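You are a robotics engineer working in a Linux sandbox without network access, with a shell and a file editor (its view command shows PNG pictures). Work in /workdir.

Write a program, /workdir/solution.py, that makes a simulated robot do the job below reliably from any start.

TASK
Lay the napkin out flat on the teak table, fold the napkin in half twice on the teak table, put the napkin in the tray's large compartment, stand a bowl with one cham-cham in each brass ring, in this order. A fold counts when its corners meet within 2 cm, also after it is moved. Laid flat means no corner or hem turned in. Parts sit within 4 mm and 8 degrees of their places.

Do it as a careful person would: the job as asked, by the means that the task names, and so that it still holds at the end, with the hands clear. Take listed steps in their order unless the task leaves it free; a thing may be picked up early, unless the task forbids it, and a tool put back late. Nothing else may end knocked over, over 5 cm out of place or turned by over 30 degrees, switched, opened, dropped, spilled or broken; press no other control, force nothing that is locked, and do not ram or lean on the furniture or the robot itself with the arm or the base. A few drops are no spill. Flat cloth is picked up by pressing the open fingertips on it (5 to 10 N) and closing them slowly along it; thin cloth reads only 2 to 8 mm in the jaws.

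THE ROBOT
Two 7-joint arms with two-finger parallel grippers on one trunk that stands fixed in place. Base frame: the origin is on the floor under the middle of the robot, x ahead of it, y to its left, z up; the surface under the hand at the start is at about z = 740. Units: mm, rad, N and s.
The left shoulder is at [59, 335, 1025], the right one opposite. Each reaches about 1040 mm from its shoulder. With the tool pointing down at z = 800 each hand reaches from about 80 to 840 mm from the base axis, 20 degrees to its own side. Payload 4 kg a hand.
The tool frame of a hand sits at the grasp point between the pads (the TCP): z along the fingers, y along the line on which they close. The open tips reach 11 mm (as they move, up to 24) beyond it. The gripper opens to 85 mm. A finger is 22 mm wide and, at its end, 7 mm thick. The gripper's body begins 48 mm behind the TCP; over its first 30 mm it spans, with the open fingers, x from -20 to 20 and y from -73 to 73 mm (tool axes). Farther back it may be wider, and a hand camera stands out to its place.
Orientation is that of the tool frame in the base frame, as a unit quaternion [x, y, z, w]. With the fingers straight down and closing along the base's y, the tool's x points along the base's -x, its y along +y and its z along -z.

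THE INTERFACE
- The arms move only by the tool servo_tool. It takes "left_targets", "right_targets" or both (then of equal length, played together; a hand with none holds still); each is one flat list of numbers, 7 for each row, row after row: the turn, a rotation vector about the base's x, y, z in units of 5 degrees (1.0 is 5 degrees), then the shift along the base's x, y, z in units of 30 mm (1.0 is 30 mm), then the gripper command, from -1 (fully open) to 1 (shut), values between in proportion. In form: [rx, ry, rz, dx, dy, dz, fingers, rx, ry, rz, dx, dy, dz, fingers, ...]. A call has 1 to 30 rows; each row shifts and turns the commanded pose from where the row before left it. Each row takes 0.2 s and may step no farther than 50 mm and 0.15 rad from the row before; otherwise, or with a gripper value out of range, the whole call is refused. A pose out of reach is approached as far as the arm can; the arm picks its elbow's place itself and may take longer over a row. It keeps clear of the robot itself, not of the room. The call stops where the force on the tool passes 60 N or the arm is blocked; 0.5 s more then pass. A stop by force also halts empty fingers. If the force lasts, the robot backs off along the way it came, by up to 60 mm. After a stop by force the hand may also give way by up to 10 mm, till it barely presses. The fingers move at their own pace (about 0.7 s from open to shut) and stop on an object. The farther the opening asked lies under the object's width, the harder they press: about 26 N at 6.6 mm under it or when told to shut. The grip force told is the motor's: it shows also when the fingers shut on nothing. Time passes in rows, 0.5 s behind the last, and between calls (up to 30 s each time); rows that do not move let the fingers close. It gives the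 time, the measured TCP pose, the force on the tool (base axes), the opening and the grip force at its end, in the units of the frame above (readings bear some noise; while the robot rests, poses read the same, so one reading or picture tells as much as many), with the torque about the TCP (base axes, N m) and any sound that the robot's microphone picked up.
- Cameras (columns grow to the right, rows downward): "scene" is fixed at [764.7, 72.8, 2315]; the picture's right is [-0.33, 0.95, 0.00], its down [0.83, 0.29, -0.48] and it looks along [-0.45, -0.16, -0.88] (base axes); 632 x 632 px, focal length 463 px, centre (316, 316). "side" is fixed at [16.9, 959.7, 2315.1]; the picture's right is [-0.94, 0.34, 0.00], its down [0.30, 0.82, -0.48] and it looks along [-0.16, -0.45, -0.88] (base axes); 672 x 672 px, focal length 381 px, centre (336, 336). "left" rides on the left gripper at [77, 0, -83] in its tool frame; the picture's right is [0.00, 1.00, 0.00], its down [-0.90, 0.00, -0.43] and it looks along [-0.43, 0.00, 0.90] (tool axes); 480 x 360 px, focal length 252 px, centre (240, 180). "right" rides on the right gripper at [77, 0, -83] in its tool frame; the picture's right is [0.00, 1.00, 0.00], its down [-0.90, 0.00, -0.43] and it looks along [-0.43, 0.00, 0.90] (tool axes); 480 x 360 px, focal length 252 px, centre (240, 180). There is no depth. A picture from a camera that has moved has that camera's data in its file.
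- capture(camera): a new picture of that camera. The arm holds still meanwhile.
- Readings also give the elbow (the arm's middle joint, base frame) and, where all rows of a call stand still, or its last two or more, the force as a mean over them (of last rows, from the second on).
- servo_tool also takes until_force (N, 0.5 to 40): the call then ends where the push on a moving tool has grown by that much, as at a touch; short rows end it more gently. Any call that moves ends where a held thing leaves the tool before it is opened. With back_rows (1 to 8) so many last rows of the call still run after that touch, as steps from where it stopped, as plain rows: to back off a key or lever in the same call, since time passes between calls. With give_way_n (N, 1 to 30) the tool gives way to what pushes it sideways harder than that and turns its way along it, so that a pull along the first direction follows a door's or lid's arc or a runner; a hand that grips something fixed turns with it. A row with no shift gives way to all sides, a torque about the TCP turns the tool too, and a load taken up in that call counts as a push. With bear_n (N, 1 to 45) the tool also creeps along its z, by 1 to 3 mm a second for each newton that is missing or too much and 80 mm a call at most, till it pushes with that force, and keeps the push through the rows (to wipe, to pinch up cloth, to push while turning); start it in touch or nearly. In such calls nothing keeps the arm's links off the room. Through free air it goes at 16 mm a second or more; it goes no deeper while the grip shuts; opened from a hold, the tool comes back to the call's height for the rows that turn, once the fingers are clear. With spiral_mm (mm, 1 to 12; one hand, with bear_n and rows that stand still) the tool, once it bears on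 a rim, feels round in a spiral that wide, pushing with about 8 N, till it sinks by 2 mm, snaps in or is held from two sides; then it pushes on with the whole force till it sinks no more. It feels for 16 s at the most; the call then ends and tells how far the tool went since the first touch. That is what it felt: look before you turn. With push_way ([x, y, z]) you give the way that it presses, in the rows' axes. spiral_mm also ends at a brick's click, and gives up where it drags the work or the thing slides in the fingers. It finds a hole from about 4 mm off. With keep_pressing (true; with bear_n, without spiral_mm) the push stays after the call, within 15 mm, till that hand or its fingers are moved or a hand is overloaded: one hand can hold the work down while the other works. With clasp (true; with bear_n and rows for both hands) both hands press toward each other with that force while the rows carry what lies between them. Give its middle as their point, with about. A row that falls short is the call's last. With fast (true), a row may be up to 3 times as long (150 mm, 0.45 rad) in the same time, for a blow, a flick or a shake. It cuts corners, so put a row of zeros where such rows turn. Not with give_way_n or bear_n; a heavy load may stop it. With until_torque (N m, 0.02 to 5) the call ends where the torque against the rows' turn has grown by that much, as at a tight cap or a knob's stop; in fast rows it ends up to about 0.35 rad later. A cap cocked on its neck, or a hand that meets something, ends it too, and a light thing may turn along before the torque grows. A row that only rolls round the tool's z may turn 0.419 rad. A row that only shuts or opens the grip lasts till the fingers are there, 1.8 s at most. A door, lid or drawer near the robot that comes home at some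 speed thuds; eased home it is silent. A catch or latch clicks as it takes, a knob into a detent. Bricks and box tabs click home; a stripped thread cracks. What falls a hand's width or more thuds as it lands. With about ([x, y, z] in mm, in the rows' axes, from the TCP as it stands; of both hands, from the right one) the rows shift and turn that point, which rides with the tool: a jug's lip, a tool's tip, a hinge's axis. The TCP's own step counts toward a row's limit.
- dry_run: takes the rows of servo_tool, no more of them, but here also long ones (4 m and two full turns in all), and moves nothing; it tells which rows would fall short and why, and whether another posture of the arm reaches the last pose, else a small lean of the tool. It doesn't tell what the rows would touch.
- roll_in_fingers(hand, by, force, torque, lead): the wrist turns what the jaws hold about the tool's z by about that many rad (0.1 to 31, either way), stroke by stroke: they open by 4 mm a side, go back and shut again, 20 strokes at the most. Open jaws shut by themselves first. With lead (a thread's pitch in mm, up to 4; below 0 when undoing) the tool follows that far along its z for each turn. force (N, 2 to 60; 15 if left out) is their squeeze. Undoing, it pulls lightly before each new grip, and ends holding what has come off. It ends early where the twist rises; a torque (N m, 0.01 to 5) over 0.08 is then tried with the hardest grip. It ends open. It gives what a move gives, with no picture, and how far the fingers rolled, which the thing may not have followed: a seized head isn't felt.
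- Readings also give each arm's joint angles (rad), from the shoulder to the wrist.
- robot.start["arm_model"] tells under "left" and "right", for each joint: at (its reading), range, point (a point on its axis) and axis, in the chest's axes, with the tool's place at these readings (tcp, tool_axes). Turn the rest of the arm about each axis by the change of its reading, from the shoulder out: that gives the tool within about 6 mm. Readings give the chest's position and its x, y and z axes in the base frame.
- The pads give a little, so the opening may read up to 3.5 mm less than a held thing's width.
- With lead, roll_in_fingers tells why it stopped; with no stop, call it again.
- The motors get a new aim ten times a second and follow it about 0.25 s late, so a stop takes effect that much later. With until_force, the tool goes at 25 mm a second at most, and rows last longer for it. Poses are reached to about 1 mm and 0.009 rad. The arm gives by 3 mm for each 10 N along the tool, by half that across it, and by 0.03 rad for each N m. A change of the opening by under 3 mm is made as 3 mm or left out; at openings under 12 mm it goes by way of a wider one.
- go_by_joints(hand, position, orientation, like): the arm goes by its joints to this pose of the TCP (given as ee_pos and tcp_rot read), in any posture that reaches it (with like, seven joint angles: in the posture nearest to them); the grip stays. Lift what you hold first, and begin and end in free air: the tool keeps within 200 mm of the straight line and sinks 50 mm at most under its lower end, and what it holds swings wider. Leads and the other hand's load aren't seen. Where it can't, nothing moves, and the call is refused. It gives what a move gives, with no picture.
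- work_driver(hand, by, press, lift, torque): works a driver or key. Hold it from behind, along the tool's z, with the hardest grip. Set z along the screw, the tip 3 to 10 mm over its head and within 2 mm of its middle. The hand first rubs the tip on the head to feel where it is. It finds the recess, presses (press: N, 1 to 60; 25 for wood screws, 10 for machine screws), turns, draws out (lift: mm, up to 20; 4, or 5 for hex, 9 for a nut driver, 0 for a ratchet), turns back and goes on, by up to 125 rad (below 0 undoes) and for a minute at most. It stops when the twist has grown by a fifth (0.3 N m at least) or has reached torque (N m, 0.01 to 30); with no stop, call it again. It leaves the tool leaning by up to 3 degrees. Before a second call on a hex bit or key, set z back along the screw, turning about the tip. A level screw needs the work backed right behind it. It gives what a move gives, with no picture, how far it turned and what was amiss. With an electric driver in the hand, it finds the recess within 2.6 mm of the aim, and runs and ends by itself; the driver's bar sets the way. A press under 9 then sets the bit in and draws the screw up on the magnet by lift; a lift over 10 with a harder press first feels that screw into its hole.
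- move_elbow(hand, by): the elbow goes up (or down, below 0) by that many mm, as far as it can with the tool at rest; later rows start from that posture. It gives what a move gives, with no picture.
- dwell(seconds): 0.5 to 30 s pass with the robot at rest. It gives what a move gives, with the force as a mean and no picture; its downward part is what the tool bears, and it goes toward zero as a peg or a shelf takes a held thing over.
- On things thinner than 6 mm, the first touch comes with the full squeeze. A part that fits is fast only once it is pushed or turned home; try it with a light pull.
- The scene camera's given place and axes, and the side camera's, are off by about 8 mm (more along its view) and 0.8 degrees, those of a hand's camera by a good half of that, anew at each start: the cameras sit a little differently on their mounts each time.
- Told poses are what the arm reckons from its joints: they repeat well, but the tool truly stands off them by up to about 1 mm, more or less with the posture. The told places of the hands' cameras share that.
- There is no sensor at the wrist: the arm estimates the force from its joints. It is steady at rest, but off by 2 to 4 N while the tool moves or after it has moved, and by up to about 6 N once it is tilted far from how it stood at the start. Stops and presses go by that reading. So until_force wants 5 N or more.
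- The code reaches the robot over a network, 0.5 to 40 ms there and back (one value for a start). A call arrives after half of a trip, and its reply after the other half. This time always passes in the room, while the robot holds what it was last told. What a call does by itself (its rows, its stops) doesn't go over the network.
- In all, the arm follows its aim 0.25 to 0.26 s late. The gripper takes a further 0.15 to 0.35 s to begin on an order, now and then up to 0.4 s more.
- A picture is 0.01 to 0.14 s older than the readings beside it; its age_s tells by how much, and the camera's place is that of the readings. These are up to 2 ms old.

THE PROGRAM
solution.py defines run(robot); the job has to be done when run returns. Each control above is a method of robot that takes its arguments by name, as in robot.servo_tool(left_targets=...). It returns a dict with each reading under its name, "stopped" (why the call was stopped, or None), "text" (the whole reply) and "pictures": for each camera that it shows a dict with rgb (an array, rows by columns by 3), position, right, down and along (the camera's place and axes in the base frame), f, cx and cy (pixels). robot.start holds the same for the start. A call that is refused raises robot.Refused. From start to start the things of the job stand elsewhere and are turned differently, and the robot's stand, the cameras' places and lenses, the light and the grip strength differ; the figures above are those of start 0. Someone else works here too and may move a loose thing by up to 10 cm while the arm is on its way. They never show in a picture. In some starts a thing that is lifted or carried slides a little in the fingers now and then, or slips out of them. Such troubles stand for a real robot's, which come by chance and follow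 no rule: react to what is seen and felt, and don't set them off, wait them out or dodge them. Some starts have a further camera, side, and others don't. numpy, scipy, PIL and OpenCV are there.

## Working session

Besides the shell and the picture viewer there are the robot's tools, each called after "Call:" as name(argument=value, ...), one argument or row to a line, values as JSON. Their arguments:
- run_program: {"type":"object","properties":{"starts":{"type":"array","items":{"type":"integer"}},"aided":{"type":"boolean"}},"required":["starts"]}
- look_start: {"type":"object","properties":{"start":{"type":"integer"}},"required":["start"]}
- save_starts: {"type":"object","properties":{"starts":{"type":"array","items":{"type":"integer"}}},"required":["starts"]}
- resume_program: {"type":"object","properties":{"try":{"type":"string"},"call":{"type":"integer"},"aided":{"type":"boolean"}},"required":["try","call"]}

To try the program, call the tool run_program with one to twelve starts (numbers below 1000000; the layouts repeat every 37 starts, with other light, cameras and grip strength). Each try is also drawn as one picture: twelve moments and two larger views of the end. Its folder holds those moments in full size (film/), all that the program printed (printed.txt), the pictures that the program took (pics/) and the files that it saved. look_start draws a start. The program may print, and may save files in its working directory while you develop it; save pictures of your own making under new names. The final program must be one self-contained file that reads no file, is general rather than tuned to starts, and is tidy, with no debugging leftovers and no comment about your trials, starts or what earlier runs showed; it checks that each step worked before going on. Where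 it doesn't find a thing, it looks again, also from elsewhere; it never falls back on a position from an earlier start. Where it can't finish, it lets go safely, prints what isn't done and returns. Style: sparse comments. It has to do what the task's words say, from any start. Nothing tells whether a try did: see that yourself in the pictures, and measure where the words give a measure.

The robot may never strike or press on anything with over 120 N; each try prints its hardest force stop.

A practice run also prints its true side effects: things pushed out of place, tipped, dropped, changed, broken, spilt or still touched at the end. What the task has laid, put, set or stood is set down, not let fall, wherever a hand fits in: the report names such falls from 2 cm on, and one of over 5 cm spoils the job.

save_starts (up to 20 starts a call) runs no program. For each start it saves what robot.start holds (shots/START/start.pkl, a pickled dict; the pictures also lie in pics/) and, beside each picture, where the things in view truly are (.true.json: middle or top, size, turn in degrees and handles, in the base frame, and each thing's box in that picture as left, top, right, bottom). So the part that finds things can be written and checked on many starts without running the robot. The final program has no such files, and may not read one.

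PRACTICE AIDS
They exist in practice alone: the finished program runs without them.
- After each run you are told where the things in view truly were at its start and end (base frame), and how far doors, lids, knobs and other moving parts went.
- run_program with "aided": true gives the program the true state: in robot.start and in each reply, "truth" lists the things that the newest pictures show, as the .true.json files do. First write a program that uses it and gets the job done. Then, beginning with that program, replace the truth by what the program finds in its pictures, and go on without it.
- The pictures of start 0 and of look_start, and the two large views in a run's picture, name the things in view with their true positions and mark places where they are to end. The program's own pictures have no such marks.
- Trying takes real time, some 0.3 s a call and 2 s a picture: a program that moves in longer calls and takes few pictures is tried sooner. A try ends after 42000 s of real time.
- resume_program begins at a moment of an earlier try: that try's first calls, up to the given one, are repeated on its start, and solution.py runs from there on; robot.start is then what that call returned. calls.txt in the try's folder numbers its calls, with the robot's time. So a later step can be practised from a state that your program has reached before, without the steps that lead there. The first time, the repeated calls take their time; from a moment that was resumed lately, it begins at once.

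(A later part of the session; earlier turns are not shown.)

```bash
cd /workdir; cat dev/p1.py
```

```text
"""Lay out and fold the napkin, put it in the tray, and serve two bowls of cham-cham."""
import contextlib
import itertools

import cv2
import numpy as np
from scipy import ndimage
from scipy.optimize import minimize
from scipy.spatial.transform import Rotation

TABLE, TABLE_SIZE = 740.0, np.array([580.0, 955.0])
NAPKIN, FIRST_STRIPE = 310.0, 31.0
TRAY_FLOOR, TRAY_RIM, TRAY_SIZE = TABLE + 4, TABLE + 18, (310.0, 210.0)
RING_TOP, RING_INNER, RING_OUTER = TABLE + 8, 36.0, 41.0
BOWL_RADIUS, BOWL_HEIGHT = 37.5, 28.0
PLATE_RADIUS, PLATE_RIM, PLATE_FLOOR = 70.0, TABLE + 16, TABLE + 5
SWEET_LENGTH, SWEET_WIDTH, SWEET_HEIGHT = 46.0, 24.0, 20.0

HANDS = ('left', 'right')
SIDE = {'left': 1, 'right': -1}
OTHER = {'left': 'right', 'right': 'left'}
SHOULDER = {hand: np.array([59.0, 335.0 * side, 1025.0]) for hand, side in SIDE.items()}
CAMERA_AT = np.array([77.0, 0.0, -83.0])
CAMERA_AXES = np.array([[0, 1, 0], [-0.9027, 0, -0.4302], [-0.4302, 0, 0.9027]])
UPPER_ARM, FOREARM, WRIST = 420.8, 314.4, 309.5
DOWN = Rotation.from_quat([0, 1, 0, 0])
OPEN = 85.0
CLEAR, CARRY = TABLE + 100, 38.0
CLOTH, LANE = TABLE + 1.4, 355.0
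FINGER, PINCH, PRESS = 22.0, 46.0, 7.5
HANGING, HALF_HANGING, QUARTER_HANGING = 256.0, 136.0, 190.0
TRIES = 4


class Trouble(Exception):
    """A step did not work out."""


def norm(v):
    return float(np.linalg.norm(v))


def unit(v):
    return np.asarray(v, float) / (norm(v) + 1e-9)


def heading(v):
    return float(np.degrees(np.arctan2(v[1], v[0])))


def way(degrees):
    return np.array([np.cos(np.radians(degrees)), np.sin(np.radians(degrees))])


def wrapped(degrees):
    return (degrees + 180) % 360 - 180


def left_of(v):
    return np.array([-v[1], v[0]])


# ---------------------------------------------------------------- pictures

def mount_offset(picture):
    """Shift (mm) and roll (rad) of a hand camera on its mount, from the edges of the open pads."""
    edges = [((11, 44, 6), (11, 44, -23.5), (0, 1, 0), 2), ((11, 49.2, -2), (11, 49.2, -23.5), (0, -1, 0), 2),
             ((11, 45, -25.5), (11, 48.2, -25.5), (0, 0, 1), 2), ((11, 43, 8.7), (11, 44, 8.7), (0, 0, 1), 0),
             ((-11, 42.5, 4), (-11, 42.5, -20), (-1, 0, 0), 0), ((7, 42.5, 11.8), (-6, 42.5, 11.8), (0, 0, 1), 0)]
    pairs, channels = [], []
    for (start, end, brighter, channel), side in itertools.product(edges, (1, -1)):
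        line = np.linspace(start, end, 8)
        pairs.append(np.stack([line + 0.5 * np.array(brighter), line - 0.5 * np.array(brighter)]) * (1, side, 1))
        channels += [channel] * 8
    points = (np.concatenate(pairs, 1) - CAMERA_AT) @ CAMERA_AXES.T
    root = np.sqrt(picture['rgb'].astype(np.float32))

    def contrast(image, guesses, enough):
        seen = points - guesses[:, None, None, :3]
        u, v = np.moveaxis(seen[..., :2] / seen[..., 2:] * picture['f'], -1, 0)
        roll = guesses[:, 3, None, None] / 200
        where = [picture['cy'] - 0.5 + v + roll * u, picture['cx'] - 0.5 + u - roll * v, np.broadcast_to(channels, u.shape)]
        level = ndimage.map_coordinates(image, where, order=1)
        return np.tanh((level[:, 0] - level[:, 1]) / enough).mean(1)

    grid = np.mgrid[-11:12, -11:12, -18:19:2, 0:1].reshape(4, -1).T.astype(float)
    likely = -0.004 * ((grid[:, :3] / (3, 3, 6)) ** 2).sum(1)
    best = grid[np.argmax(contrast(cv2.GaussianBlur(root, (0, 0), 1.5), grid, 0.5) + likely)]
    fine = cv2.GaussianBlur(root, (0, 0), 0.8)
    best = minimize(lambda guess: -contrast(fine, guess[None], 20)[0], best, method='Nelder-Mead',
                    options={'initial_simplex': np.vstack([best, best + np.eye(4)]), 'xatol': 0.03, 'fatol': 5e-5}).x
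    return best[:3] - (0, 0, 1), best[3] / 200


class Shot:
    """A picture from a hand camera, with the mount's offset taken out."""

    def __init__(self, picture, offset, past_fingers=False):
        axes = np.array([picture['right'], picture['down'], picture['along']], float)
        self.rgb = picture['rgb'].astype(np.float32)
        self.centre = np.array(picture['position']) + offset[0] @ axes
        self.axes = Rotation.from_rotvec([0, 0, offset[1]]).as_matrix() @ axes
        self.f, self.cx, self.cy = picture['f'], picture['cx'], picture['cy']
        self.past_fingers = past_fingers

    def sample(self, points):
        """The colours at these points, and which of them are in view and clear of the open fingers."""
        seen = (points - self.centre) @ self.axes.T
        u, v = np.moveaxis(seen[..., :2] / np.maximum(seen[..., 2:], 1) * self.f, -1, 0)
        inside = (abs(u) < self.cx - 2) & (abs(v) < self.cy - 2)
        clear = (v < 25 + 0.5 * np.maximum(abs(u) - 135, 0)) | ((abs(u) < 64) & (v < 130)) | self.past_fingers
        colours = cv2.remap(self.rgb, (u + self.cx - 0.5).astype(np.float32), (v + self.cy - 0.5).astype(np.float32),
                            cv2.INTER_CUBIC)
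        return np.maximum(colours, 0), inside & clear


class Plan:
    """The level z seen from straight above, put together from shots. Rows run along x, columns along y."""

    def __init__(self, shots, z, centre, half, scale):
        size = np.broadcast_to(2 * np.asarray(half) / scale, 2).astype(int)
        self.shots, self.scale, self.origin = shots, scale, np.asarray(centre[:2], float) - half
        self.xy = self.origin + scale * np.moveaxis(np.mgrid[:size[0], :size[1]], 0, -1)
        points = np.dstack([self.xy, np.full(size, z)])
        self.rgb, best = np.zeros((*size, 3), np.float32), np.zeros(size)
        for shot in shots:
            colours, clear = shot.sample(points)
            shared = clear & (best > 0)
            pale = shared & np.all([rgb.min(-1) > 0.5 * rgb.max(-1) + 10 for rgb in (colours, self.rgb)], 0)
            shared = pale if pale.sum() * scale ** 2 > 6000 else shared
            if shared.sum() > 500:
                colours *= np.median((self.rgb[shared] + 4) / (colours[shared] + 4), 0)
            steepness = clear * (shot.centre[2] - z) / np.linalg.norm(points - shot.centre, axis=-1)
            self.rgb[steepness > best] = colours[steepness > best]
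            best = np.maximum(best, steepness)
        self.seen = best > 0
        level = np.log(self.blur(self.rgb, 1.0) + 4)
        self.red, self.yellow, self.light = level[..., 0] - level[..., 1], level[..., 1] - level[..., 2], level[..., 1]
        self.woody = np.minimum(self.red, self.yellow)
        self.teal = self.seen & (self.red < -0.3)
        self.brass = self.seen * np.clip((self.yellow - np.maximum(self.red, 0) - 0.1) / 0.3, 0, 1)

    def blur(self, image, mm):
        return cv2.GaussianBlur(image.astype(np.float32), (0, 0), mm / self.scale)

    def disc(self, mm):
        width = 2 * max(1, round(mm / self.scale)) + 1
        return cv2.getStructuringElement(cv2.MORPH_ELLIPSE, (width, width))

    def shape(self, mask, operation, mm):
        return cv2.morphologyEx(mask.astype(np.uint8), operation, self.disc(mm)) > 0

    def within(self, centre, radius):
        return np.linalg.norm(self.xy - centre, axis=-1) < radius

    def at(self, image, points):
        index = (np.asarray(points) - self.origin) / self.scale
        return ndimage.map_coordinates(image.astype(np.float32), np.moveaxis(index, -1, 0), order=1)

    def peaks(self, score, least, apart):
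        found, score = [], score.copy()
        while score.max() > least:
            index = np.unravel_index(np.argmax(score), score.shape)
            found.append(self.xy[index])
            score[self.within(self.xy[index], apart)] = least
        return found

    def ovals(self, length, width, headings=(0,), fill=None):
        """For each heading and centre, how well an oval with these half axes runs along edges and encloses the fill."""
        root = self.blur(np.sqrt(self.rgb), max(0.8, 0.7 * self.scale))
        gx, gy = (np.gradient(root, axis=axis) for axis in (0, 1))
        gain = self.shape(self.seen, cv2.MORPH_ERODE, 3 * self.scale) / ((gx ** 2 + gy ** 2).sum(-1) + 0.25)
        edges = ((gx + 1j * gy) ** 2).sum(-1) * gain
        reach = int(length / self.scale) + 6
        grid = self.scale * np.moveaxis(np.mgrid[-reach:reach + 1, -reach:reach + 1], 0, -1)
        scores = []
        for along in map(way, headings):
            level = np.linalg.norm(grid @ np.array([along / length, left_of(along) / width]).T, axis=-1)
            normal = np.gradient(level, axis=0) + 1j * np.gradient(level, axis=1) + 1e-9
            outside = (level - 1) / abs(normal)
            band = np.exp(-0.5 * outside ** 2)
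            turn = band * (normal / abs(normal)) ** 2 / band.sum()
            scores.append(correlate(edges.real, turn.real) + correlate(edges.imag, turn.imag))
            if fill is not None:
                inner, outer = outside < 0, (outside > 0) & (outside < 5)
                scores[-1] += correlate(fill, inner / inner.sum() - outer / outer.sum())
        return np.array(scores)

    def stripe(self, point, across):
        """The middle of the napkin's stripe that runs past a point, or the point itself where none shows."""
        offsets = np.arange(-28, 28, 0.25)
        band = point + offsets[:, None, None] * across + np.outer(np.arange(-9, 10), left_of(across))
        profile = np.median(self.at(self.red - self.yellow, band), 1)
        profile = (ndimage.gaussian_filter1d(profile, 10) - ndimage.gaussian_filter1d(profile, 32)) * (abs(offsets) < 20)
        return point + offsets[np.argmax(profile)] * across * (profile.max() > 0.015)

    def share(self, mask, radius):
        """For each centre, the share of a disc that the mask covers."""
        return correlate(mask & self.seen, self.disc(radius) / self.disc(radius).sum())


def correlate(image, kernel):
    return cv2.filter2D(image.astype(np.float32), -1, kernel, borderType=cv2.BORDER_CONSTANT)


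def largest(mask, weight=None):
    labels, count = ndimage.label(mask)
    if not count:
        return mask
    return labels == 1 + np.argmax(ndimage.sum(mask if weight is None else weight, labels, range(1, count + 1)))


def find_table(plan):
    """Lower and upper corner of the teak top: the box of its size that holds the most light wood."""
    wood = plan.seen & (plan.woody > 0.2)
    if wood.sum() * plan.scale ** 2 < 40000:
        return None
    wood &= plan.light > np.percentile(plan.light[wood], 70) - 0.65
    wood &= plan.woody > 0.5 * np.median(plan.woody[wood])
    score = ndimage.uniform_filter(wood - 0.3 * plan.seen, np.round(TABLE_SIZE / plan.scale).astype(int), mode='constant')
    return plan.xy[score > score.max() - 0.001].mean(0) + np.outer((-0.5, 0.5), TABLE_SIZE)


def find_tray(plan, allowed):
    """Lower and upper corner of the tray's rim. Its floor may be white with glare, so the walls have to do."""
    walls = plan.shape(plan.seen & allowed & (plan.red < -0.25), cv2.MORPH_OPEN, 1.5)
    tray = walls & largest(plan.shape(walls, cv2.MORPH_DILATE, 9))
    if not tray.any() or abs(np.ptp(plan.xy[tray], axis=0) - TRAY_SIZE).max() > 18:
        return None
    return np.array([plan.xy[tray].min(0), plan.xy[tray].max(0)])


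def find_rings(plan):
    reach = int((RING_OUTER + 6) / plan.scale)
    radius = plan.scale * np.hypot(*np.mgrid[-reach:reach + 1, -reach:reach + 1])
    ring = (radius > RING_INNER) & (radius < RING_OUTER)
    around = (abs(radius - RING_INNER + 3) < 2) | (abs(radius - RING_OUTER - 3) < 2)
    score = correlate(plan.blur(plan.brass, 0.8), ring / ring.sum() - around / around.sum())
    return plan.peaks(score, 0.25, 2 * RING_OUTER)


def find_dishes(plan, radius, allowed=True):
    """Centres of round grey or white dishes, the clearest first. An empty ring in glare is none."""
    grey = plan.share((plan.red < 0.3) & ~plan.teal & (plan.light > 3), radius - 4)
    around = plan.share(plan.brass > 0.5, 45) - 0.44 * plan.share(plan.brass > 0.5, 30)
    wood = plan.share(plan.red > 0.3, radius + 25)
    return [centre for centre in plan.peaks(plan.ovals(radius, radius)[0] * (grey > 0.4) * allowed, 0.4, 1.7 * radius)
            if plan.at(grey, [centre]) > 0.6 and plan.at((around < 0.1) | (wood > 0.3), [centre])]


def find_sweets(plan, allowed=True):
    """Centre and heading of each cham-cham, the clearest first."""
    headings = np.arange(0, 180, 6)
    cream = np.clip((plan.yellow - plan.red) / 0.2, 0, 1.2) * (plan.red < 0.36) * ~plan.teal
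    scores = plan.ovals(SWEET_LENGTH / 2, SWEET_WIDTH / 2, headings, cream)
    best = scores.max(0) * (plan.share(cream > 0.4, 8) > 0.7) * allowed
    return [(centre, headings[np.argmax([plan.at(score, [centre])[0] for score in scores])])
            for centre in plan.peaks(best, 0.85, SWEET_WIDTH - 2)]


class Corner:
    """A tip of the napkin's outline: its place, the ways its two edges leave it, and how like a true corner it is."""

    def __init__(self, index, place, ahead, back):
        self.index, self.place, self.ahead, self.back = index, place, ahead, back
        self.inward = unit(left_of(ahead) - left_of(back))
        self.angle = float(np.degrees(np.arccos(np.clip(ahead @ back, -1, 1))))
        self.square = self.pattern = 0.0

    @property
    def clean(self):
        return self.square > 0.7 and self.pattern > 0.64

    @property
    def likeness(self):
        return self.square + max(self.pattern, 0)


class Cloth:
    """The napkin as it lies in a plan."""

    def __init__(self, plan, allowed):
        self.plan = plan
        pale = plan.seen & allowed & (plan.red > -0.2) & (plan.light > 2.6)
        pink = plan.red - plan.yellow
        stripes = pale & (pink > 0.03) & (plan.woody < 0.35)
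        weight = pale & (plan.red > -0.05) & (pink > -0.3)
        pink = np.maximum(pink - plan.blur(pink * weight, 9) / (plan.blur(weight, 9) + 1e-3), 0) * weight
        stripes &= plan.blur(pink, 1.3) > 0.09
        core = largest(plan.shape(pale & (plan.woody < 0.3), cv2.MORPH_OPEN, 4), stripes)
        if (core & stripes).sum() * plan.scale ** 2 < 300:
            raise Trouble('the napkin is not in view')
        around = plan.shape(stripes & core, cv2.MORPH_DILATE, 5)
        white = np.median(plan.woody[around])
        self.mask = self.grow(around & (plan.woody < white + 0.07) & (plan.red > white - 0.1), ~pale, white)
        self.pink = plan.blur(np.minimum(pink, 0.14) * self.mask, 1.5)
        self.area = self.mask.sum() * plan.scale ** 2
        self.centre = plan.xy[self.mask].mean(0)
        self.whole = not (plan.shape(self.mask, cv2.MORPH_DILATE, 4) & ~np.pad(plan.seen[1:-1, 1:-1], 1)).any()
        self.outline = self.trace()
        self.corners = self.find_corners()

    def grow(self, seeds, barred, white):
        """Floods from the stripes and from plain wood and tray, so that glare beside the cloth is left out."""
        plan = self.plan
        plain = (plan.woody > white + 0.23) | (plan.red < white - 0.2)
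        markers = np.where(barred | plan.shape(plain, cv2.MORPH_ERODE, 2), 1, 2 * seeds)
        relief = np.dstack([250 * plan.woody + 60, 70 * np.log(plan.blur(plan.rgb[..., 2], 1) + 4) - 150, 0 * plan.woody])
        flooded = cv2.watershed(np.clip(relief, 0, 255).astype(np.uint8), markers.astype(np.int32))
        mask = plan.blur(np.select([flooded == 2, flooded < 0], [1, 0.5]), 1.2) > 0.5
        return ndimage.binary_fill_holes(largest(plan.shape(mask, cv2.MORPH_OPEN, 2), seeds))

    def trace(self):
        """The outline, counterclockwise, a point for each millimetre."""
        contour = max(cv2.findContours(self.mask.astype(np.uint8), cv2.RETR_EXTERNAL, cv2.CHAIN_APPROX_NONE)[0], key=len)
        points = self.plan.origin + self.plan.scale * contour[:, 0, ::-1]
        if cv2.contourArea(points.astype(np.float32), oriented=True) < 0:
            points = points[::-1]
        points = ndimage.gaussian_filter1d(points, 1.0, axis=0, mode='wrap')
        run = np.r_[0, np.cumsum(np.linalg.norm(np.diff(points, axis=0), axis=1))]
        return np.column_stack([np.interp(np.arange(0, run[-1]), run, column) for column in points.T])

    def find_corners(self):
        outline = self.outline
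        ahead, back = np.roll(outline, -14, 0) - outline, np.roll(outline, 14, 0) - outline
        inner = np.degrees(np.arctan2(back[:, 1], back[:, 0]) - np.arctan2(ahead[:, 1], ahead[:, 0])) % 360
        tips = list(np.flatnonzero((inner < 140) & (inner == ndimage.minimum_filter1d(inner, 25, mode='wrap'))))
        for farthest in np.argmax(outline @ way(np.arange(45, 360, 90)), 0):
            if all(norm(outline[farthest] - outline[tip]) > 40 for tip in tips):
                tips.append(farthest)
        corners = []
        for index in tips:
            arms = [np.take(outline, index + sign * np.arange(5, 26), 0, mode='wrap') for sign in (1, -1)]
            ways = [unit(arm[10:].mean(0) - arm[:11].mean(0)) for arm in arms]
            normals = np.array([left_of(w) for w in ways])
            place = np.linalg.lstsq(normals, [n @ arm.mean(0) for n, arm in zip(normals, arms)], rcond=None)[0]
            corner = Corner(index, place if norm(place - outline[index]) < 7 else outline[index], *ways)
            self.judge(corner)
            corners.append(corner)
        return corners

    def judge(self, corner):
        """Compares the outline with a right angle, and the stripes with those of a true corner."""
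        sides = np.array([way(heading(corner.inward) + turn) for turn in (-45, 45)])
        grid = np.moveaxis(np.mgrid[-13:28:2, -13:28:2], 0, -1)
        cloth, quadrant = self.plan.at(self.mask, corner.place + grid @ sides), (grid > 0).all(-1)
        weight = np.exp(-np.linalg.norm(grid, axis=-1) / 15)
        corner.square = 1 - (weight * abs(cloth - quadrant)).sum() / (weight * quadrant).sum()
        sides = np.array([way(heading(corner.inward) + turn * np.clip(corner.angle, 76, 104)) for turn in (-0.5, 0.5)])
        grid = np.moveaxis(np.mgrid[4:52:2, 4:52:2], 0, -1)
        seen = (self.plan.at(self.pink, corner.place + grid @ sides) + 1e-6 * grid[..., 0]).ravel()
        corner.pattern = max(np.corrcoef(seen, np.exp(-0.5 * ((grid - stripes) / 4) ** 2).sum(-1).ravel())[0, 1]
                             for stripes in itertools.product(FIRST_STRIPE + np.array([-4, -1, 2, 5]), repeat=2))

    def quadrangle(self):
        """The corners near right, far right, far left and near left, by lines fitted to the sides."""
        box = cv2.boxPoints(cv2.minAreaRect(self.outline.astype(np.float32)))
        if cv2.contourArea(box, oriented=True) < 0:
            box = box[::-1]
        box = np.roll(box, -np.argmax((np.roll(box, -1, 0) - box)[:, 0] / np.linalg.norm(np.roll(box, -1, 0) - box, axis=1)), 0)
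        sides = np.roll(box, -1, 0) - box
        gaps = np.array([(self.outline - start) @ left_of(unit(side)) for start, side in zip(box, sides)])
        lines = []
        for k in range(4):
            points = self.outline[np.argmin(gaps, 0) == k]
            line = cv2.fitLine(points.astype(np.float32), cv2.DIST_HUBER, 0, 0.01, 0.01).ravel()
            lines.append((left_of(line[:2]), left_of(line[:2]) @ line[2:]))
        return np.array([np.linalg.lstsq([lines[k - 1][0], lines[k][0]], [lines[k - 1][1], lines[k][1]], rcond=None)[0]
                         for k in range(4)])

    def measures(self, short, long, spare):
        """Whether the napkin fills a rectangle of this size and stands out by no more than so much."""
        sides = np.sort(cv2.minAreaRect(self.outline.astype(np.float32))[1]) - (short, long)
        return self.whole and sides.min() > -10 and sides.max() < spare and self.area > 0.92 * short * long

    def skew(self):
        corners = self.quadrangle()
        return heading(corners[1:3].sum(0) - corners[::3].sum(0))

    def lies_flat(self):
        tips = [min(self.corners, key=lambda tip: norm(tip.place - corner)) for corner in self.quadrangle()]
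        sides = np.array([norm(tips[k].place - tips[k - 1].place) for k in range(4)])
        diagonals = [norm(tips[k].place - tips[k + 2].place) for k in range(2)]
        return (self.whole and self.area > 0.98 * NAPKIN ** 2 and abs(sides - NAPKIN - 1).max() < 15
                and np.ptp(diagonals) < 26 and all(tip.square > 0.68 and tip.pattern > 0.55 for tip in tips))
```

```bash
cd /workdir; cat dev/p2.py dev/tail.py dev/x15.py dev/mk.sh
```

```text
# ---------------------------------------------------------------- arms

def pose(xy, z, yaw, width, lean=(0, 0)):
    """Place of the fingertips, turn about the vertical, lean of the fingers toward x and y (degrees), and opening."""
    return np.array([xy[0], xy[1], z, yaw, lean[0], lean[1], width], float)


def changed(p, shift=(0, 0), z=None, width=None):
    return pose(p[:2] + shift, p[2] if z is None else z, p[3], p[6] if width is None else width, p[4:6])


def tool_frame(p):
    turn = Rotation.from_rotvec(np.radians([p[5], -p[4], 0])) * Rotation.from_euler('z', p[3], degrees=True) * DOWN
    beyond = np.sqrt(57 ** 2 - (p[6] / 2 - 6.3) ** 2) - 32.7
    return p[:3] - beyond * turn.apply([0, 0, 1]), turn


def posture(hand, p):
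    """Joint angles for a pose with the elbow up, or None where the pose is out of easy reach."""
    tcp, turn = tool_frame(p)
    fingers = turn.apply([0, 0, 1])
    wrist = tcp - WRIST * fingers - SHOULDER[hand]
    span = norm(wrist)
    if not 265 < span < 716:
        return None
    upper = np.arccos(wrist[2] / span) - np.arccos((UPPER_ARM ** 2 + span ** 2 - FOREARM ** 2) / (2 * UPPER_ARM * span))
    elbow = np.arccos((span ** 2 - UPPER_ARM ** 2 - FOREARM ** 2) / (2 * UPPER_ARM * FOREARM))
    bend = np.arccos(np.clip(np.append(np.sin(upper + elbow) * unit(wrist[:2]), np.cos(upper + elbow)) @ fingers, -1, 1))
    if bend > np.radians(107):
        return None
    swing, roll = SIDE[hand] * np.radians([heading(wrist), p[3] - heading(wrist)])
    return np.array([-swing, upper, 0, elbow, 0, bend, np.pi - roll])


def reaches(hand, p):
    return posture(hand, p) is not None


def leaned(hand, p, along=None, most=66):
    """The pose with the least extra lean that brings it into reach."""
    along = unit(p[:2] - SHOULDER[hand][:2]) if along is None else along
    for lean in sorted(range(-most, most + 1, 2), key=abs):
        tried = pose(p, p[2], p[3], p[6], p[4:6] + lean * along)
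        if reaches(hand, tried):
            return tried
    raise Trouble(f'a place is out of the {hand} hand\'s reach')


def yaws(hand, xy, yaw, period):
    """All turns of that kind that the wrist can take at this place."""
    outward = heading(np.asarray(xy[:2]) - SHOULDER[hand][:2])
    return [turn for turn in yaw % period + np.arange(-720, 720, period) if 12 < SIDE[hand] * (turn - outward) < 348]


def nearest(values, to):
    return min(values, key=lambda value: norm(value - to))


def view(hand, at, distance, yaw):
    """An open hand whose camera has this point in the clear part of its picture, as steeply as the arm allows."""
    outward = unit(at[:2] - SHOULDER[hand][:2])
    for lean in sorted(range(-30, 67, 3), key=abs):
        p = pose((0, 0), 0, yaw, OPEN, lean * outward - 10 * way(yaw))
        tcp, turn = tool_frame(p)
        p[:3] = at - turn.apply(CAMERA_AT + distance * np.array([-0.174, 0, 0.985])) - tcp
        if reaches(hand, p):
            return p
    raise Trouble(f'the {hand} camera cannot get a place into view')


def aside(hand):
    return leaned(hand, pose((300, 620 * SIDE[hand]), 1030, 100 * SIDE[hand], OPEN))


def foremost(p):
    """How far ahead the hand's camera, fingers or wrist come."""
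    tcp, turn = tool_frame(p)
    return tcp[0] + max(turn.apply([CAMERA_AT, (0, 45, 0), (0, -45, 0), (0, 0, -150), (0, 0, -WRIST)])[:, 0] + (32, 20, 20, 55, 55))


def gap_between(first, second):
    """Room between two upright hands, each taken as discs for its wrist, camera and knuckles."""
    radii = np.array([54, 42, 25, 25])
    discs = [p[:2] + np.array([(0, 0), -77 * way(p[3]), 38 * way(p[3] + 90), 38 * way(p[3] - 90)]) for p in (first, second)]
    return (np.linalg.norm(discs[0][:, None] - discs[1], axis=-1) - radii - radii[:, None]).min()


class Arms:
    """Both arms, moved through poses. A leg maps hands to poses; it may also give a step (mm) and a least count of rows."""

    def __init__(self, robot):
        self.robot, self.reading = robot, dict(robot.start)
        self.offsets = {hand: mount_offset(robot.start['pictures'][hand]) for hand in HANDS}
        self.pose = {hand: self.measured(hand, OPEN) for hand in HANDS}
        self.drift, self.wall = {}, np.inf

    def measured(self, hand, width):
        turn, tcp = Rotation.from_quat(self.reading[hand + '_tcp_rot']), np.array(self.reading[hand + '_ee_pos'])
        fingers = turn.apply([0, 0, 1])
        p = pose((0, 0), 0, 0, width, np.degrees(np.arccos(np.clip(-fingers[2], -1, 1))) * unit(fingers[:2]))
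        origin, unturned = tool_frame(p)
        yaw = np.degrees((turn * unturned.inv()).as_rotvec() @ -fingers)
        rough = heading(tcp - WRIST * fingers - SHOULDER[hand])
        rough += SIDE[hand] * (180 - np.degrees(self.reading[hand + '_joint angles'][6]))
        p[:4] = *(tcp - origin), yaw + 360 * round((rough - yaw) / 360)
        return p

    def width(self, hand):
        return self.reading[hand + '_grip_width']

    def force(self, hand):
        return np.array(self.reading[hand + '_ft_force'])

    def look(self, hand, past_fingers=False):
        return Shot(self.robot.capture(camera=hand)['pictures'][hand], self.offsets[hand], past_fingers)

    def move(self, *legs, rest=0):
        hands = [hand for hand in HANDS if any(hand in leg for leg in legs)]
        path = [{hand: self.pose[hand] for hand in hands}]
        for leg in legs:
            start = path[-1]
            change = {hand: leg.get(hand, start[hand]) - start[hand] for hand in hands}
            shift = max(norm(tool_frame(start[hand] + change[hand])[0] - tool_frame(start[hand])[0]) for hand in hands)
            turn = max(abs(change[hand][3]) + norm(change[hand][4:6]) for hand in hands)
            count = int(np.ceil(max(leg.get('rows', 1), shift / leg.get('step', 43), turn / 8.4)))
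            path += [{hand: start[hand] + change[hand] * (k + 1) / count for hand in hands} for k in range(count)]
        if any(foremost(p) > max(self.wall, foremost(path[0][hand])) for poses in path for hand, p in poses.items()):
            raise Trouble('a hand would come too near the wall')
        path += path[-1:] * rest
        for first in range(0, len(path) - 1, 30):
            self.play(path[first:first + 31])
        self.drift.update({hand: 0.7 * (self.reading[hand + '_ee_pos'] - tool_frame(p)[0]).clip(-5, 5)
                           for hand, p in path[-1].items() if rest and p[2] > CLOTH + 20})

    def play(self, path):
        rows = {}
        for hand in path[0]:
            frames = [tool_frame(poses[hand]) for poses in path]
            frames[0] = frames[0][0] + self.drift.pop(hand, 0), frames[0][1]
            rows[hand + '_targets'] = [
                float(value) for (here, turn), (there, new_turn), poses in zip(frames, frames[1:], path[1:])
                for value in (*(new_turn * turn.inv()).as_rotvec(degrees=True) / 5, *(there - here) / 30,
                              np.clip(1 - 2 * poses[hand][6] / OPEN, -1, 1))]
        self.follow(path[-1], self.robot.servo_tool, **rows)

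    def follow(self, targets, control, **arguments):
        try:
            self.reading.update(control(**arguments))
        except self.robot.Refused as refusal:
            raise Trouble(f'a move was refused: {refusal}') from None
        short = any(norm(tool_frame(p)[0] - self.reading[hand + '_ee_pos']) > 12 for hand, p in targets.items())
        if short or self.reading['stopped'] or 'out of reach' in self.reading['text']:
            self.pose.update({hand: self.measured(hand, p[6]) for hand, p in targets.items()})
            raise Trouble(self.reading['stopped'] or 'a hand fell short')
        self.pose.update(targets)

    def route(self, start, targets):
        """Legs along straight lines, leaning where the way leaves easy reach."""
        count = 1 + int(max(norm(p[:3] - start[hand][:3]) for hand, p in targets.items()) / 130)
        return [{hand: leaned(hand, start[hand] + (p - start[hand]) * (k + 1) / count) for hand, p in targets.items()}
                for k in range(count)]

    def travel(self, targets):
        """Takes empty hands over all that is on the table. A hand with no target steps aside."""
        targets = {hand: targets.get(hand, aside(hand)) for hand in HANDS}

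        def high(poses):
            return {hand: leaned(hand, changed(p, z=max(p[2], CLEAR))) for hand, p in poses.items()}

        if min(p[2] for p in self.pose.values()) < CLEAR - 1:
            self.move(high(self.pose))
        above = high(targets)
        try:
            self.move(*self.route(self.pose, above), rest=1)
            astray = [hand for hand in HANDS if abs(self.reading[hand + '_joint angles'][2]) > 1.5]
        except Trouble:
            astray = sorted(HANDS, key=lambda hand: SIDE[hand] * (self.pose[hand][1] - above[hand][1]))
        for hand in astray:
            tcp, turn = tool_frame(above[hand])
            self.drift.pop(hand, None)
            self.follow({hand: above[hand]}, self.robot.go_by_joints, hand=hand, position=tcp.tolist(),
                        orientation=turn.as_quat().tolist(), like=posture(hand, above[hand]).tolist())
        if astray or min(p[2] for p in targets.values()) < CLEAR:
            self.move(targets, rest=2)


# ======== practice only
import os, pickle, time, traceback, functools
np.set_printoptions(precision=1, suppress=True, linewidth=200)
LOG = open('log.txt', 'w', buffering=1)
RUN, START = int(os.path.basename(os.getcwd()).split('_')[0]), int(os.getcwd().split('start')[-1].split('_')[0])
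D = dict(n=0, depth=0, calls=0, truth={}, step='', t=0, scene=None)
def log(*a): print(' ' * D['depth'] + ' '.join(str(x) for x in a), file=LOG)
def meet(q):
    q = np.array(q); return [round(norm(q[i] - q[j])) for i, j in ((0, 1), (1, 2), (2, 3), (3, 0), (0, 2), (1, 3))]
class Proxy:
    def __init__(s, r): s.r = r; s.start = r.start; s.Refused = r.Refused
    def __getattr__(s, name):
        def call(**kw):
            D['calls'] += 1; rep = getattr(s.r, name)(**kw); D['t'] = rep.get('time', D['t'])
            if name == 'capture':
                h = kw['camera']; f = f"cap_{D['n']:03d}_{h}_{D['step']}.pkl"; D['n'] += 1
                pickle.dump(dict(D['arms'].reading, **rep, offsets=D['arms'].offsets), open(f, 'wb'))
                for t in rep.get('truth', []): D['truth'][t['name']] = [u for u in rep['truth'] if u['name'] == t['name']]
                log(f"#{D['calls']}", f)
            else:
                hs = [h for h in HANDS if h + '_targets' in kw or kw.get('hand') == h]
                odd = [l[:200] for l in rep['text'].split('\n') if 'out of reach' in l or 'sound' in l or 'heard' in l]
                log(f"#{D['calls']}", name[:5], rep['time'], *(f"{h[0]} {np.array(rep[h + '_ee_pos'])} F{np.array(rep[h + '_ft_force'])} w{rep[h + '_grip_width']}/{rep[h + '_grip_force']}" for h in hs), rep['stopped'] or '', odd or '')
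            return rep
        return call
def traced(cls, *names):
    for name in names:
        def wrap(f, name=name):
            @functools.wraps(f)
            def g(s, *a, **k):
                if name in ('spread', 'toss', 'fold_first', 'fold_second', 'stow', 'serve') and D['scene']:
                    save = dict(offsets=D['arms'].offsets, pose=D['arms'].pose, **{x: getattr(D['scene'], x) for x in ('table', 'tray', 'plate', 'bowls', 'napkin')})
                    pickle.dump(save, open(f"state_{D['calls']}_{name}.pkl", 'wb'))
                log('>', name, *[x for x in a if isinstance(x, (str, int, float, dict, np.ndarray)) and 'Corner' not in str(x)]); D['depth'] += 1; old = D['step']; D['step'] = name
                try: r = f(s, *a, **k)
                except Trouble as e: log('TROUBLE', e); D['last'] = name + '!'; raise
                finally: D['depth'] -= 1; D['step'] = old
                T = D['truth']
                if name == 'look_at_napkin':
                    log('= cloth', r.centre, 'area %.3f' % (r.area / NAPKIN ** 2), r.whole, 'flat', r.lies_flat(), 'rect', np.sort(cv2.minAreaRect(r.outline.astype('f'))[1]), 'quad', r.quadrangle().round().astype(int).tolist(), [(k.place.round().astype(int).tolist(), round(float(k.square), 2), round(float(k.pattern), 2)) for k in r.corners])
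                    if 'napkin' in T: t = T['napkin'][0]; log('= TRUE', np.array(t['own_corners']).astype(int).tolist(), t['lies_open'], t['top_z'], 'meet', meet(t['own_corners']))
                    D['looks'] = D.get('looks', 0) + 1
                    pickle.dump(dict(rgb=r.plan.rgb.astype('u1'), origin=r.plan.origin, outline=r.outline, corners=[(k.place, k.square, k.pattern) for k in r.corners], truth=T.get('napkin'), after=D.get('last', '') + D.get('tag', '')), open(f"cloth_{D['looks']:02d}.pkl", 'wb'))
                elif name == 'survey':
                    log('= table', s.table.ravel(), 'tray', s.tray.ravel(), 'plate', s.plate, 'bowls', *s.bowls, 'napkin', s.napkin)
                    log('= TRUE', {n: [t['centre'][:2] for t in T.get(n, [])] for n in ('teal tray', 'sweets plate', 'steel katori bowl')})
                elif name == 'find_bowl': log('= bowl', s.scene.bowls[a[1]], r, 'rings', *s.rings, 'TRUE', [t['centre'] for t in T.get('steel katori bowl', [])])
                elif r is not None and name != 'lay_flat': log('=', r)
                if name in ('spread', 'pull_apart', 'toss', 'fold_first', 'fold_second', 'stow'): D['last'] = name + (str(a[1]) if name == 'spread' else '')
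                return r
            return g
        setattr(cls, name, wrap(getattr(cls, name)))
traced(Scene, 'survey', 'look_at_napkin')
traced(Server, 'find_bowl', 'find_loose_sweet', 'fill', 'move_bowl', 'find_places', 'stand', 'serve', 'push_plate', 'put_back')
traced(Folder, 'centred', 'pinch', 'pull_apart', 'spread', 'toss', 'let_go', 'fold_first', 'fold_second', 'stow')
_arms, _scene = Arms.__init__, Scene.__init__
def _a(s, robot): D['arms'] = s; _arms(s, robot)
def _s(s, arms): D['scene'] = s; _scene(s, arms)
Arms.__init__, Scene.__init__ = _a, _s
_run = run
def run(robot):
    t = time.time()
    try: globals().get('trial', _run)(Proxy(robot))
    except Exception as e: log(traceback.format_exc()); print('EXC', repr(e))
    log('real', round(time.time() - t))
def truth(robot, what, origin=(0, 0, 0)):
    rep = robot.r.capture(camera='scene'); D['calls'] += 1
    t = [t for t in rep.get('truth', []) if t['name'] == 'napkin']
    if t: log('RESULT', what, (np.array(t[0]['own_corners']) - origin).round().astype(int).tolist(), [D['arms'].width(h) for h in HANDS])
def trial(robot):
    global TRIES
    TRIES = 1
    _a, _s = Folder.attempt, Folder.stretch
    def attempt(s, step, cloth):
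        D['acts'] = D.get('acts', 0) + 1
        if D['acts'] > 6 and step.__name__ == 'open_up': raise Trouble('enough')
        return _a(s, step, cloth)
    def stretch(s, half, xy, height):
        r = _s(s, half, xy, height); truth(robot, 'hang', (*xy, CLOTH + height)); return r
    Folder.attempt, Folder.stretch = attempt, stretch
    _run(robot)
#!/bin/bash
cd /workdir; cat dev/p1.py dev/p2.py dev/p3.py dev/p4.py dev/tail.py "$@" > solution.py; python3 -m py_compile solution.py && wc -l solution.py
```

```bash
cd /workdir; cat dev/p3.py
```

```text
# ---------------------------------------------------------------- the table

class Scene:
    """What was last seen on the teak table."""

    def __init__(self, arms):
        self.arms = arms
        self.table = self.tray = self.plate = self.napkin = None
        self.bowls, self.shots, self.serving = [], [], False

    def look_pair(self, centre, spread, distance):
        self.arms.travel({hand: view(hand, np.array([centre[0], centre[1] + spread * side, TABLE]), distance, 90 * side)
                          for hand, side in SIDE.items()})
        return [self.arms.look(hand) for hand in HANDS]

    def look_at(self, hand, at, distance, yaw=None):
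        """A plan of the level of this point, from a camera above it."""
        if yaw is None:
            yaw = nearest(yaws(hand, at, self.arms.pose[hand][3], 10), self.arms.pose[hand][3])
        self.arms.travel({hand: view(hand, at, distance, yaw)})
        return Plan([self.arms.look(hand)], at[2], at, 0.5 * distance, distance / 300)

    def look_wide(self, centre):
        self.shots += self.look_pair((np.clip(centre[0] - 60, 450, 640), np.clip(centre[1], -280, 330)), 300, 500)

    def find_top(self):
        """Looks down from above the table's middle, as far as that is known, until the middle stays where it is."""
        first = [Shot(self.arms.robot.start['pictures'][hand], self.arms.offsets[hand]) for hand in HANDS]
        aim = None
        for blind in ((600, 0), (600, -250), (600, 300), (450, 0)):
            self.table = find_table(Plan(self.shots + first, TABLE, (600, 0), (500, 900), 4))
            centre = blind if self.table is None else self.table.mean(0)
            if aim is not None and norm(np.subtract(centre, aim)) < 90:
                return
            aim = centre
            self.look_wide(aim)
        if self.table is None:
            raise Trouble('the teak table cannot be found')

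    def survey(self):
        self.shots = []
        for shift in ((0, 0), (-120, 50), (120, -50)):
            if self.table is None:
                self.find_top()
            else:
                self.look_wide(self.table.mean(0) + shift)
            self.arms.wall = self.table[1, 0] + 5
            near = self.table.mean(0) - (70, 0) + shift if self.napkin is None or any(shift) else self.napkin
            self.shots += self.look_pair(near, 95, 340)
            missing = self.take_stock()
            if not missing:
                return
        raise Trouble(f'{missing} cannot be found')

    def take_stock(self):
        """Finds the things in the survey's shots; tells what is missing."""
        area = self.table.mean(0), (self.table[1] - self.table[0]) / 2 + 30, 1.5
        plan = Plan(self.shots, TRAY_RIM, *area)
        tray, plates = find_tray(plan, inside(self.table, plan.xy, 20)), find_dishes(plan, PLATE_RADIUS, inside(self.table, plan.xy, 30))
        if tray is None or not plates:
            return 'the tray' if plates else 'the plate'
        self.tray, self.plate = tray, plates[0]
        plan = Plan(self.shots, TABLE + BOWL_HEIGHT, *area)
        bowls = find_dishes(plan, BOWL_RADIUS, inside(self.table, plan.xy, 15) & ~plan.within(self.plate, 90))
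        bowls = [bowl for bowl in bowls if self.serving or not inside(tray, bowl)]
        if len(bowls) < 2:
            return 'a bowl'
        self.bowls = bowls[:2]
        plan = Plan(self.shots, CLOTH, *area)
        try:
            self.napkin = Cloth(plan, self.off_dishes(plan)).centre
        except Trouble:
            return 'the napkin'

    def dishes(self):
        return [(self.plate, PLATE_RADIUS)] + [(bowl, BOWL_RADIUS) for bowl in self.bowls]

    def off_dishes(self, plan):
        return np.all([inside(self.table, plan.xy, -20)] + [~plan.within(c, radius + 6) for c, radius in self.dishes()], 0)

    def disturbed(self, shots, cloth):
        """Whether a dish or the tray shows where there was none."""
        for z, radius, known in ((PLATE_RIM, PLATE_RADIUS, [self.plate]), (TABLE + BOWL_HEIGHT, BOWL_RADIUS, self.bowls)):
            plan = Plan(shots, z, self.napkin, 300, 1.5)
            allowed = inside(self.table, plan.xy, 20) & ~inside(self.tray, plan.xy) & (cloth.plan.at(cloth.mask, plan.xy) < 0.5)
            found = find_dishes(plan, radius, allowed & (radius == PLATE_RADIUS or ~plan.within(self.plate, 90)))
            if any(norm(nearest(known, centre) - centre) > 25 for centre in found):
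                return True
        return (plan.teal & inside(self.table, plan.xy) & ~inside(self.tray, plan.xy, -25)).sum() * plan.scale ** 2 > 1500

    def look_at_napkin(self, shots=None):
        for distance in (340, 340, 440, 520, 340):
            if distance > 500:
                self.survey()
            shots = shots or self.look_pair(self.napkin, 0.28 * distance, distance)
            with contextlib.suppress(Trouble):
                plan = Plan(shots, CLOTH, self.napkin, 260, 1.0)
                cloth = Cloth(plan, self.off_dishes(plan))
                self.napkin = cloth.centre
                if cloth.whole:
                    if self.disturbed(shots, cloth):
                        self.survey()
                    return cloth
            shots = None
        raise Trouble('the napkin cannot be seen whole')

    def floor(self, xy):
        if inside(self.tray, xy):
            return TRAY_FLOOR
        return PLATE_FLOOR if norm(xy - self.plate) < PLATE_RADIUS - 10 else TABLE

    def free(self, xy, margin):
        """Whether a place is this far from the table's edges, the dishes and the tray's walls."""
        low, high = self.tray
        compartment = np.array([(high[0] - TRAY_SIZE[1], low[1]), high])
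        return (inside(self.table, xy, margin) and all(norm(xy - centre) > radius + margin for centre, radius in self.dishes())
                and (not inside(self.tray, xy, -margin) or inside(compartment, xy, margin + 6)))

    def free_spot(self, bowl, hands, near, leftmost=-np.inf):
        """The free place nearest to a point where these hands can stand and take this bowl."""
        spots = np.mgrid[tuple(slice(low + 65, high - 65, 10) for low, high in self.table.T)].reshape(2, -1).T
        good = ~inside(self.tray, spots, -70) & (spots[:, 1] > leftmost)
        others = [dish for dish in self.dishes() if norm(dish[0] - bowl) > 30]
        for centre, radius in others + ([] if inside(self.tray, self.napkin) else [(self.napkin, 130)]):
            good &= np.linalg.norm(spots - centre, axis=1) > radius + BOWL_RADIUS + 25
        for hand in hands:
            good &= abs(np.linalg.norm(spots - SHOULDER[hand][:2], axis=1) - 485) < 205
        if not good.any():
            raise Trouble('there is no free place for a bowl')
        return nearest(spots[good], near)


def inside(box, xy, margin=0):
    return ((xy > box[0] + margin) & (xy < box[1] - margin)).all(-1)


def nearer_hand(xy):
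    return 'left' if xy[1] > 0 else 'right'


# ---------------------------------------------------------------- bowls and sweets

class Server:
    """Moves the dishes and the cham-chams."""

    def __init__(self, scene):
        self.scene, self.arms = scene, scene.arms
        self.rings, self.taken_from = [], {}

    def find_bowl(self, hand, index, yaw=None):
        """Looks into a bowl and notes its place; tells how many cham-chams it holds."""
        bowls = self.scene.bowls
        for distance in (210, 380, 210):
            rim = self.scene.floor(bowls[index]) + BOWL_HEIGHT
            plan = self.scene.look_at(hand, np.append(bowls[index], rim), distance, yaw)
            found = find_dishes(plan, BOWL_RADIUS, ~plan.within(bowls[1 - index], 50) & ~plan.within(self.scene.plate, 70))
            if found:
                moved, bowls[index] = norm(found[0] - bowls[index]), found[0]
                if moved < 25 and distance < 300:
                    plan = Plan(plan.shots, rim - 14, found[0], 60, 0.8)
                    return len(find_sweets(plan, plan.within(found[0], 19)))
        raise Trouble('a bowl is not where it was')

    def find_loose_sweet(self):
        """The hand for a cham-cham that is in no bowl, its centre and its heading."""
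        scene = self.scene

        def loose(plan):
            allowed = [inside(scene.table, plan.xy)] + [~plan.within(bowl, BOWL_RADIUS + 8) for bowl in scene.bowls]
            return find_sweets(plan, np.all(allowed, 0))

        def places():
            yield scene.plate
            scene.survey()
            plan = Plan(scene.shots, TABLE + 12, scene.table.mean(0), (scene.table[1] - scene.table[0]) / 2, 1.5)
            yield from (centre for centre, _ in loose(plan))
            yield from (scene.plate, *scene.bowls, (scene.plate + np.mean(scene.bowls, 0)) / 2)

        for place in places():
            hand = nearer_hand(place + (0, 100))
            for distance in (270, 190, 190):
                found = loose(scene.look_at(hand, np.append(place, scene.floor(place) + SWEET_HEIGHT / 2), distance))
                if not found:
                    break
                centre, along = min(found, key=lambda sweet: norm(sweet[0] - place))
                if distance < 200 and norm(centre - place) < 15:
                    return hand, centre, along
                place = centre
        raise Trouble('no loose cham-cham can be found')

    def take(self, hand, grip, squeezed, thickness):
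        """Comes down round a thing, grips it and lifts it just clear of the dishes."""
        arms = self.arms
        above = leaned(hand, changed(grip, z=TABLE + 65))
        arms.move({hand: above}, {hand: changed(grip, z=grip[2] + 22), 'step': 22}, {hand: grip, 'step': 11})
        self.taken_from[hand] = grip
        arms.move({hand: changed(grip, width=squeezed), 'rows': 3}, rest=2)
        if abs(arms.width(hand) - thickness) > 4:
            raise Trouble('the grip missed')
        lift = TABLE + CARRY - self.scene.floor(grip[:2])
        arms.move({hand: changed(grip, z=grip[2] + lift, width=squeezed), 'step': 14})

    def carry(self, hand, to):
        arms = self.arms
        thickness = arms.width(hand)
        arms.move(*(dict(leg, step=32) for leg in arms.route(arms.pose, {hand: to})), rest=2)
        if arms.width(hand) < thickness - 2:
            raise Trouble('a thing has slipped out')

    def set_down(self, hand, at):
        held = self.arms.pose[hand][6]
        self.arms.move({hand: changed(at, z=at[2] + 7, width=held), 'step': 14},
                       {hand: changed(at, width=held), 'step': 4}, rest=2)
        self.taken_from.pop(hand, None)
        self.arms.move({hand: at, 'rows': 3}, {}, {hand: changed(at, z=at[2] + 30), 'step': 15})

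    def put_back(self):
        """Returns whatever a hand still holds to where it came from."""
        for hand, grip in list(self.taken_from.items()):
            del self.taken_from[hand]
            held = self.arms.pose[hand]
            if self.arms.width(hand) > held[6] + 1.5:
                height = grip[2] + TABLE + CARRY - self.scene.floor(grip[:2])
                self.arms.move({hand: changed(held, z=height), 'step': 14})
                self.carry(hand, changed(grip, z=height, width=held[6]))
                self.set_down(hand, grip)

    def fill(self, index):
        """Sees to it that a bowl holds a cham-cham."""
        scene, arms = self.scene, self.arms
        if self.find_bowl(nearer_hand(scene.bowls[index]), index):
            return
        hand, centre, along = self.find_loose_sweet()
        bowl = scene.bowls[index]
        yaw = nearest(yaws(hand, centre, along, 180), arms.pose[hand][3])
        grip = leaned(hand, pose(centre, scene.floor(centre) + 5, yaw, 40), most=16)
        arms.travel({hand: changed(grip, z=CLEAR)})
        self.take(hand, grip, SWEET_WIDTH - 3, SWEET_WIDTH)
        yaw = nearest(yaws(hand, bowl, yaw, 10), yaw)
        self.carry(hand, leaned(hand, changed(arms.pose[hand], bowl + 45 * way(yaw) - centre) + (0, 0, 0, yaw - grip[3], 0, 0, 0)))
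        plan = Plan([arms.look(hand)], scene.floor(bowl) + BOWL_HEIGHT, bowl, 90, 0.8)
        found = find_dishes(plan, BOWL_RADIUS, plan.within(bowl, 40))
        if not found:
            raise Trouble('a bowl is not where it was')
        scene.bowls[index] = found[0]
        down = leaned(hand, pose(found[0], scene.floor(bowl) + 9.5, yaw, 34), most=16)
        self.carry(hand, changed(down, z=arms.pose[hand][2], width=arms.pose[hand][6]))
        self.set_down(hand, down)
        if not self.find_bowl(hand, index):
            raise Trouble('the cham-cham is not in the bowl')

    def bowl_grips(self, hand, index, goal):
        """Poses for taking a bowl and for standing it at the goal, leaning alike so that it stays level."""
        scene = self.scene
        others = [dish for k, dish in enumerate(scene.dishes()) if k != index + 1]

        def options(place, lean):
            for yaw in yaws(hand, place, 0, 15):
                grip = pose(place, scene.floor(place) + 15, yaw, OPEN, lean * way(yaw))
                fingers = [place + side * 46 * way(yaw + 90) for side in (1, -1)]
                free = all(norm(finger - centre) > radius + 13 for finger in fingers for centre, radius in others)
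                across = not inside(scene.tray, place) or abs(way(yaw)[0]) > 0.6
                if free and across and reaches(hand, grip) and reaches(hand, changed(grip, z=grip[2] + CARRY)):
                    yield grip

        for lean in sorted(range(-15, 16, 3), key=abs):
            pairs = list(itertools.product(options(scene.bowls[index], lean), options(goal, lean)))
            if pairs:
                return min(pairs, key=lambda pair: abs(pair[0][3] - pair[1][3]) + 0.3 * abs(pair[1][3] - 160 * SIDE[hand]))

    def move_bowl(self, hand, index, goal, ring=None):
        scene, arms = self.scene, self.arms
        grips = self.bowl_grips(hand, index, goal)
        if grips:
            sweets = self.find_bowl(hand, index, grips[0][3])
            grips = self.bowl_grips(hand, index, goal)
        if not grips:
            raise Trouble('a bowl cannot be gripped')
        grip, down = grips
        arms.travel({hand: changed(grip, z=CLEAR)})
        self.take(hand, grip, 68, 2 * BOWL_RADIUS)
        held = changed(down, z=arms.pose[hand][2], width=68)
        if ring is not None:
            self.carry(hand, leaned(hand, changed(held, 50 * way(held[3]))))
            found = find_rings(Plan([arms.look(hand)], RING_TOP, goal, 85, 0.5))
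            if not found or norm(nearest(found, goal) - goal) > 30:
                raise Trouble('a ring is not where it was')
            goal = self.rings[ring] = nearest(found, goal)
        self.carry(hand, changed(held, goal - held[:2]))
        plan = Plan([arms.look(hand, past_fingers=True)], TABLE + CARRY + BOWL_HEIGHT, goal, 60, 0.5)
        seen = plan.peaks(plan.ovals(BOWL_RADIUS, BOWL_RADIUS)[0] * plan.within(goal, 16), 0.3, 50)
        slide = ((seen[0] - goal) @ way(held[3])) * way(held[3]) if seen else 0
        self.set_down(hand, changed(down, goal - slide - down[:2]))
        scene.bowls[index] = goal
        if self.find_bowl(hand, index, down[3]) < sweets:
            raise Trouble('a cham-cham has left its bowl')

    def find_places(self):
        """Notes the rings; one that a bowl hides is taken to be where it was, unless the tray has moved."""
        scene = self.scene
        middle = np.array([scene.tray[0, 0] + 55, scene.tray[:, 1].mean(), RING_TOP])
        hand = nearer_hand(middle)
        for yaw in (90, 270, 180):
            self.arms.travel({hand: view(hand, middle, 300, yaw * SIDE[hand])})
            rings = find_rings(Plan([self.arms.look(hand)], RING_TOP, middle, (110, 130), 0.6))
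            for bowl in scene.bowls:
                if inside(scene.tray, bowl) and all(norm(bowl - ring) > 50 for ring in rings):
                    rings.append(nearest([ring for ring in self.rings if norm(ring - bowl) < 25] or [bowl], bowl))
            if len(rings) == 2:
                self.rings = sorted(rings, key=lambda ring: ring[1])
                return
        raise Trouble('the rings cannot be found')

    def stand(self, index, ring):
        """Takes a bowl to a ring, by way of the table where no hand reaches both, until it sits in its middle."""
        scene = self.scene
        for _ in range(4):
            bowl, goal = scene.bowls[index], self.rings[ring]
            hands = [hand for hand in (nearer_hand(goal), OTHER[nearer_hand(goal)]) if self.bowl_grips(hand, index, goal)]
            if not hands:
                self.move_bowl(nearer_hand(bowl), index, scene.free_spot(bowl, HANDS, (bowl + goal) / 2))
                continue
            self.move_bowl(hands[0], index, goal, ring)
            if norm(scene.bowls[index] - self.rings[ring]) < 3.2:
                return
        raise Trouble('a bowl does not sit in its ring')

    def serve(self):
        scene = self.scene
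        scene.survey()
        for index in (0, 1):
            self.fill(index)
        self.find_places()
        scene.serving = True
        order = min(((0, 1), (1, 0)), key=lambda order: sum(
            np.sqrt(norm(scene.bowls[index] - ring)) for index, ring in zip(order, self.rings)))
        for ring, index in enumerate(order):
            if norm(scene.bowls[index] - self.rings[ring]) > 3.2:
                self.stand(index, ring)
        for ring, index in enumerate(order):
            sweets = self.find_bowl(nearer_hand(self.rings[ring]), index)
            if sweets != 1 or norm(scene.bowls[index] - self.rings[ring]) > 6:
                raise Trouble('a ring is not served')

    def push_plate(self, by):
        """Slides the plate to the left with shut fingers."""
        hand = 'left'
        plan = self.scene.look_at(hand, np.append(self.scene.plate, PLATE_RIM), 300, 180)
        found = find_dishes(plan, PLATE_RADIUS)
        if not found or norm(found[0] - self.scene.plate) > 15:
            raise Trouble('the plate is not where it was')
        start = leaned(hand, pose(found[0] - (0, PLATE_RADIUS + 17), TABLE + 7, 180, 0))
        end = leaned(hand, changed(start, (0, by + 9)))
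        self.arms.travel({hand: changed(start, z=CLEAR)})
        self.arms.move({hand: changed(start, z=TABLE + 35)}, {hand: start, 'step': 14}, {hand: end, 'step': 5}, {},
                       {hand: changed(end, (0, -8)), 'step': 8})
        self.scene.plate = found[0] + (0, by)
```

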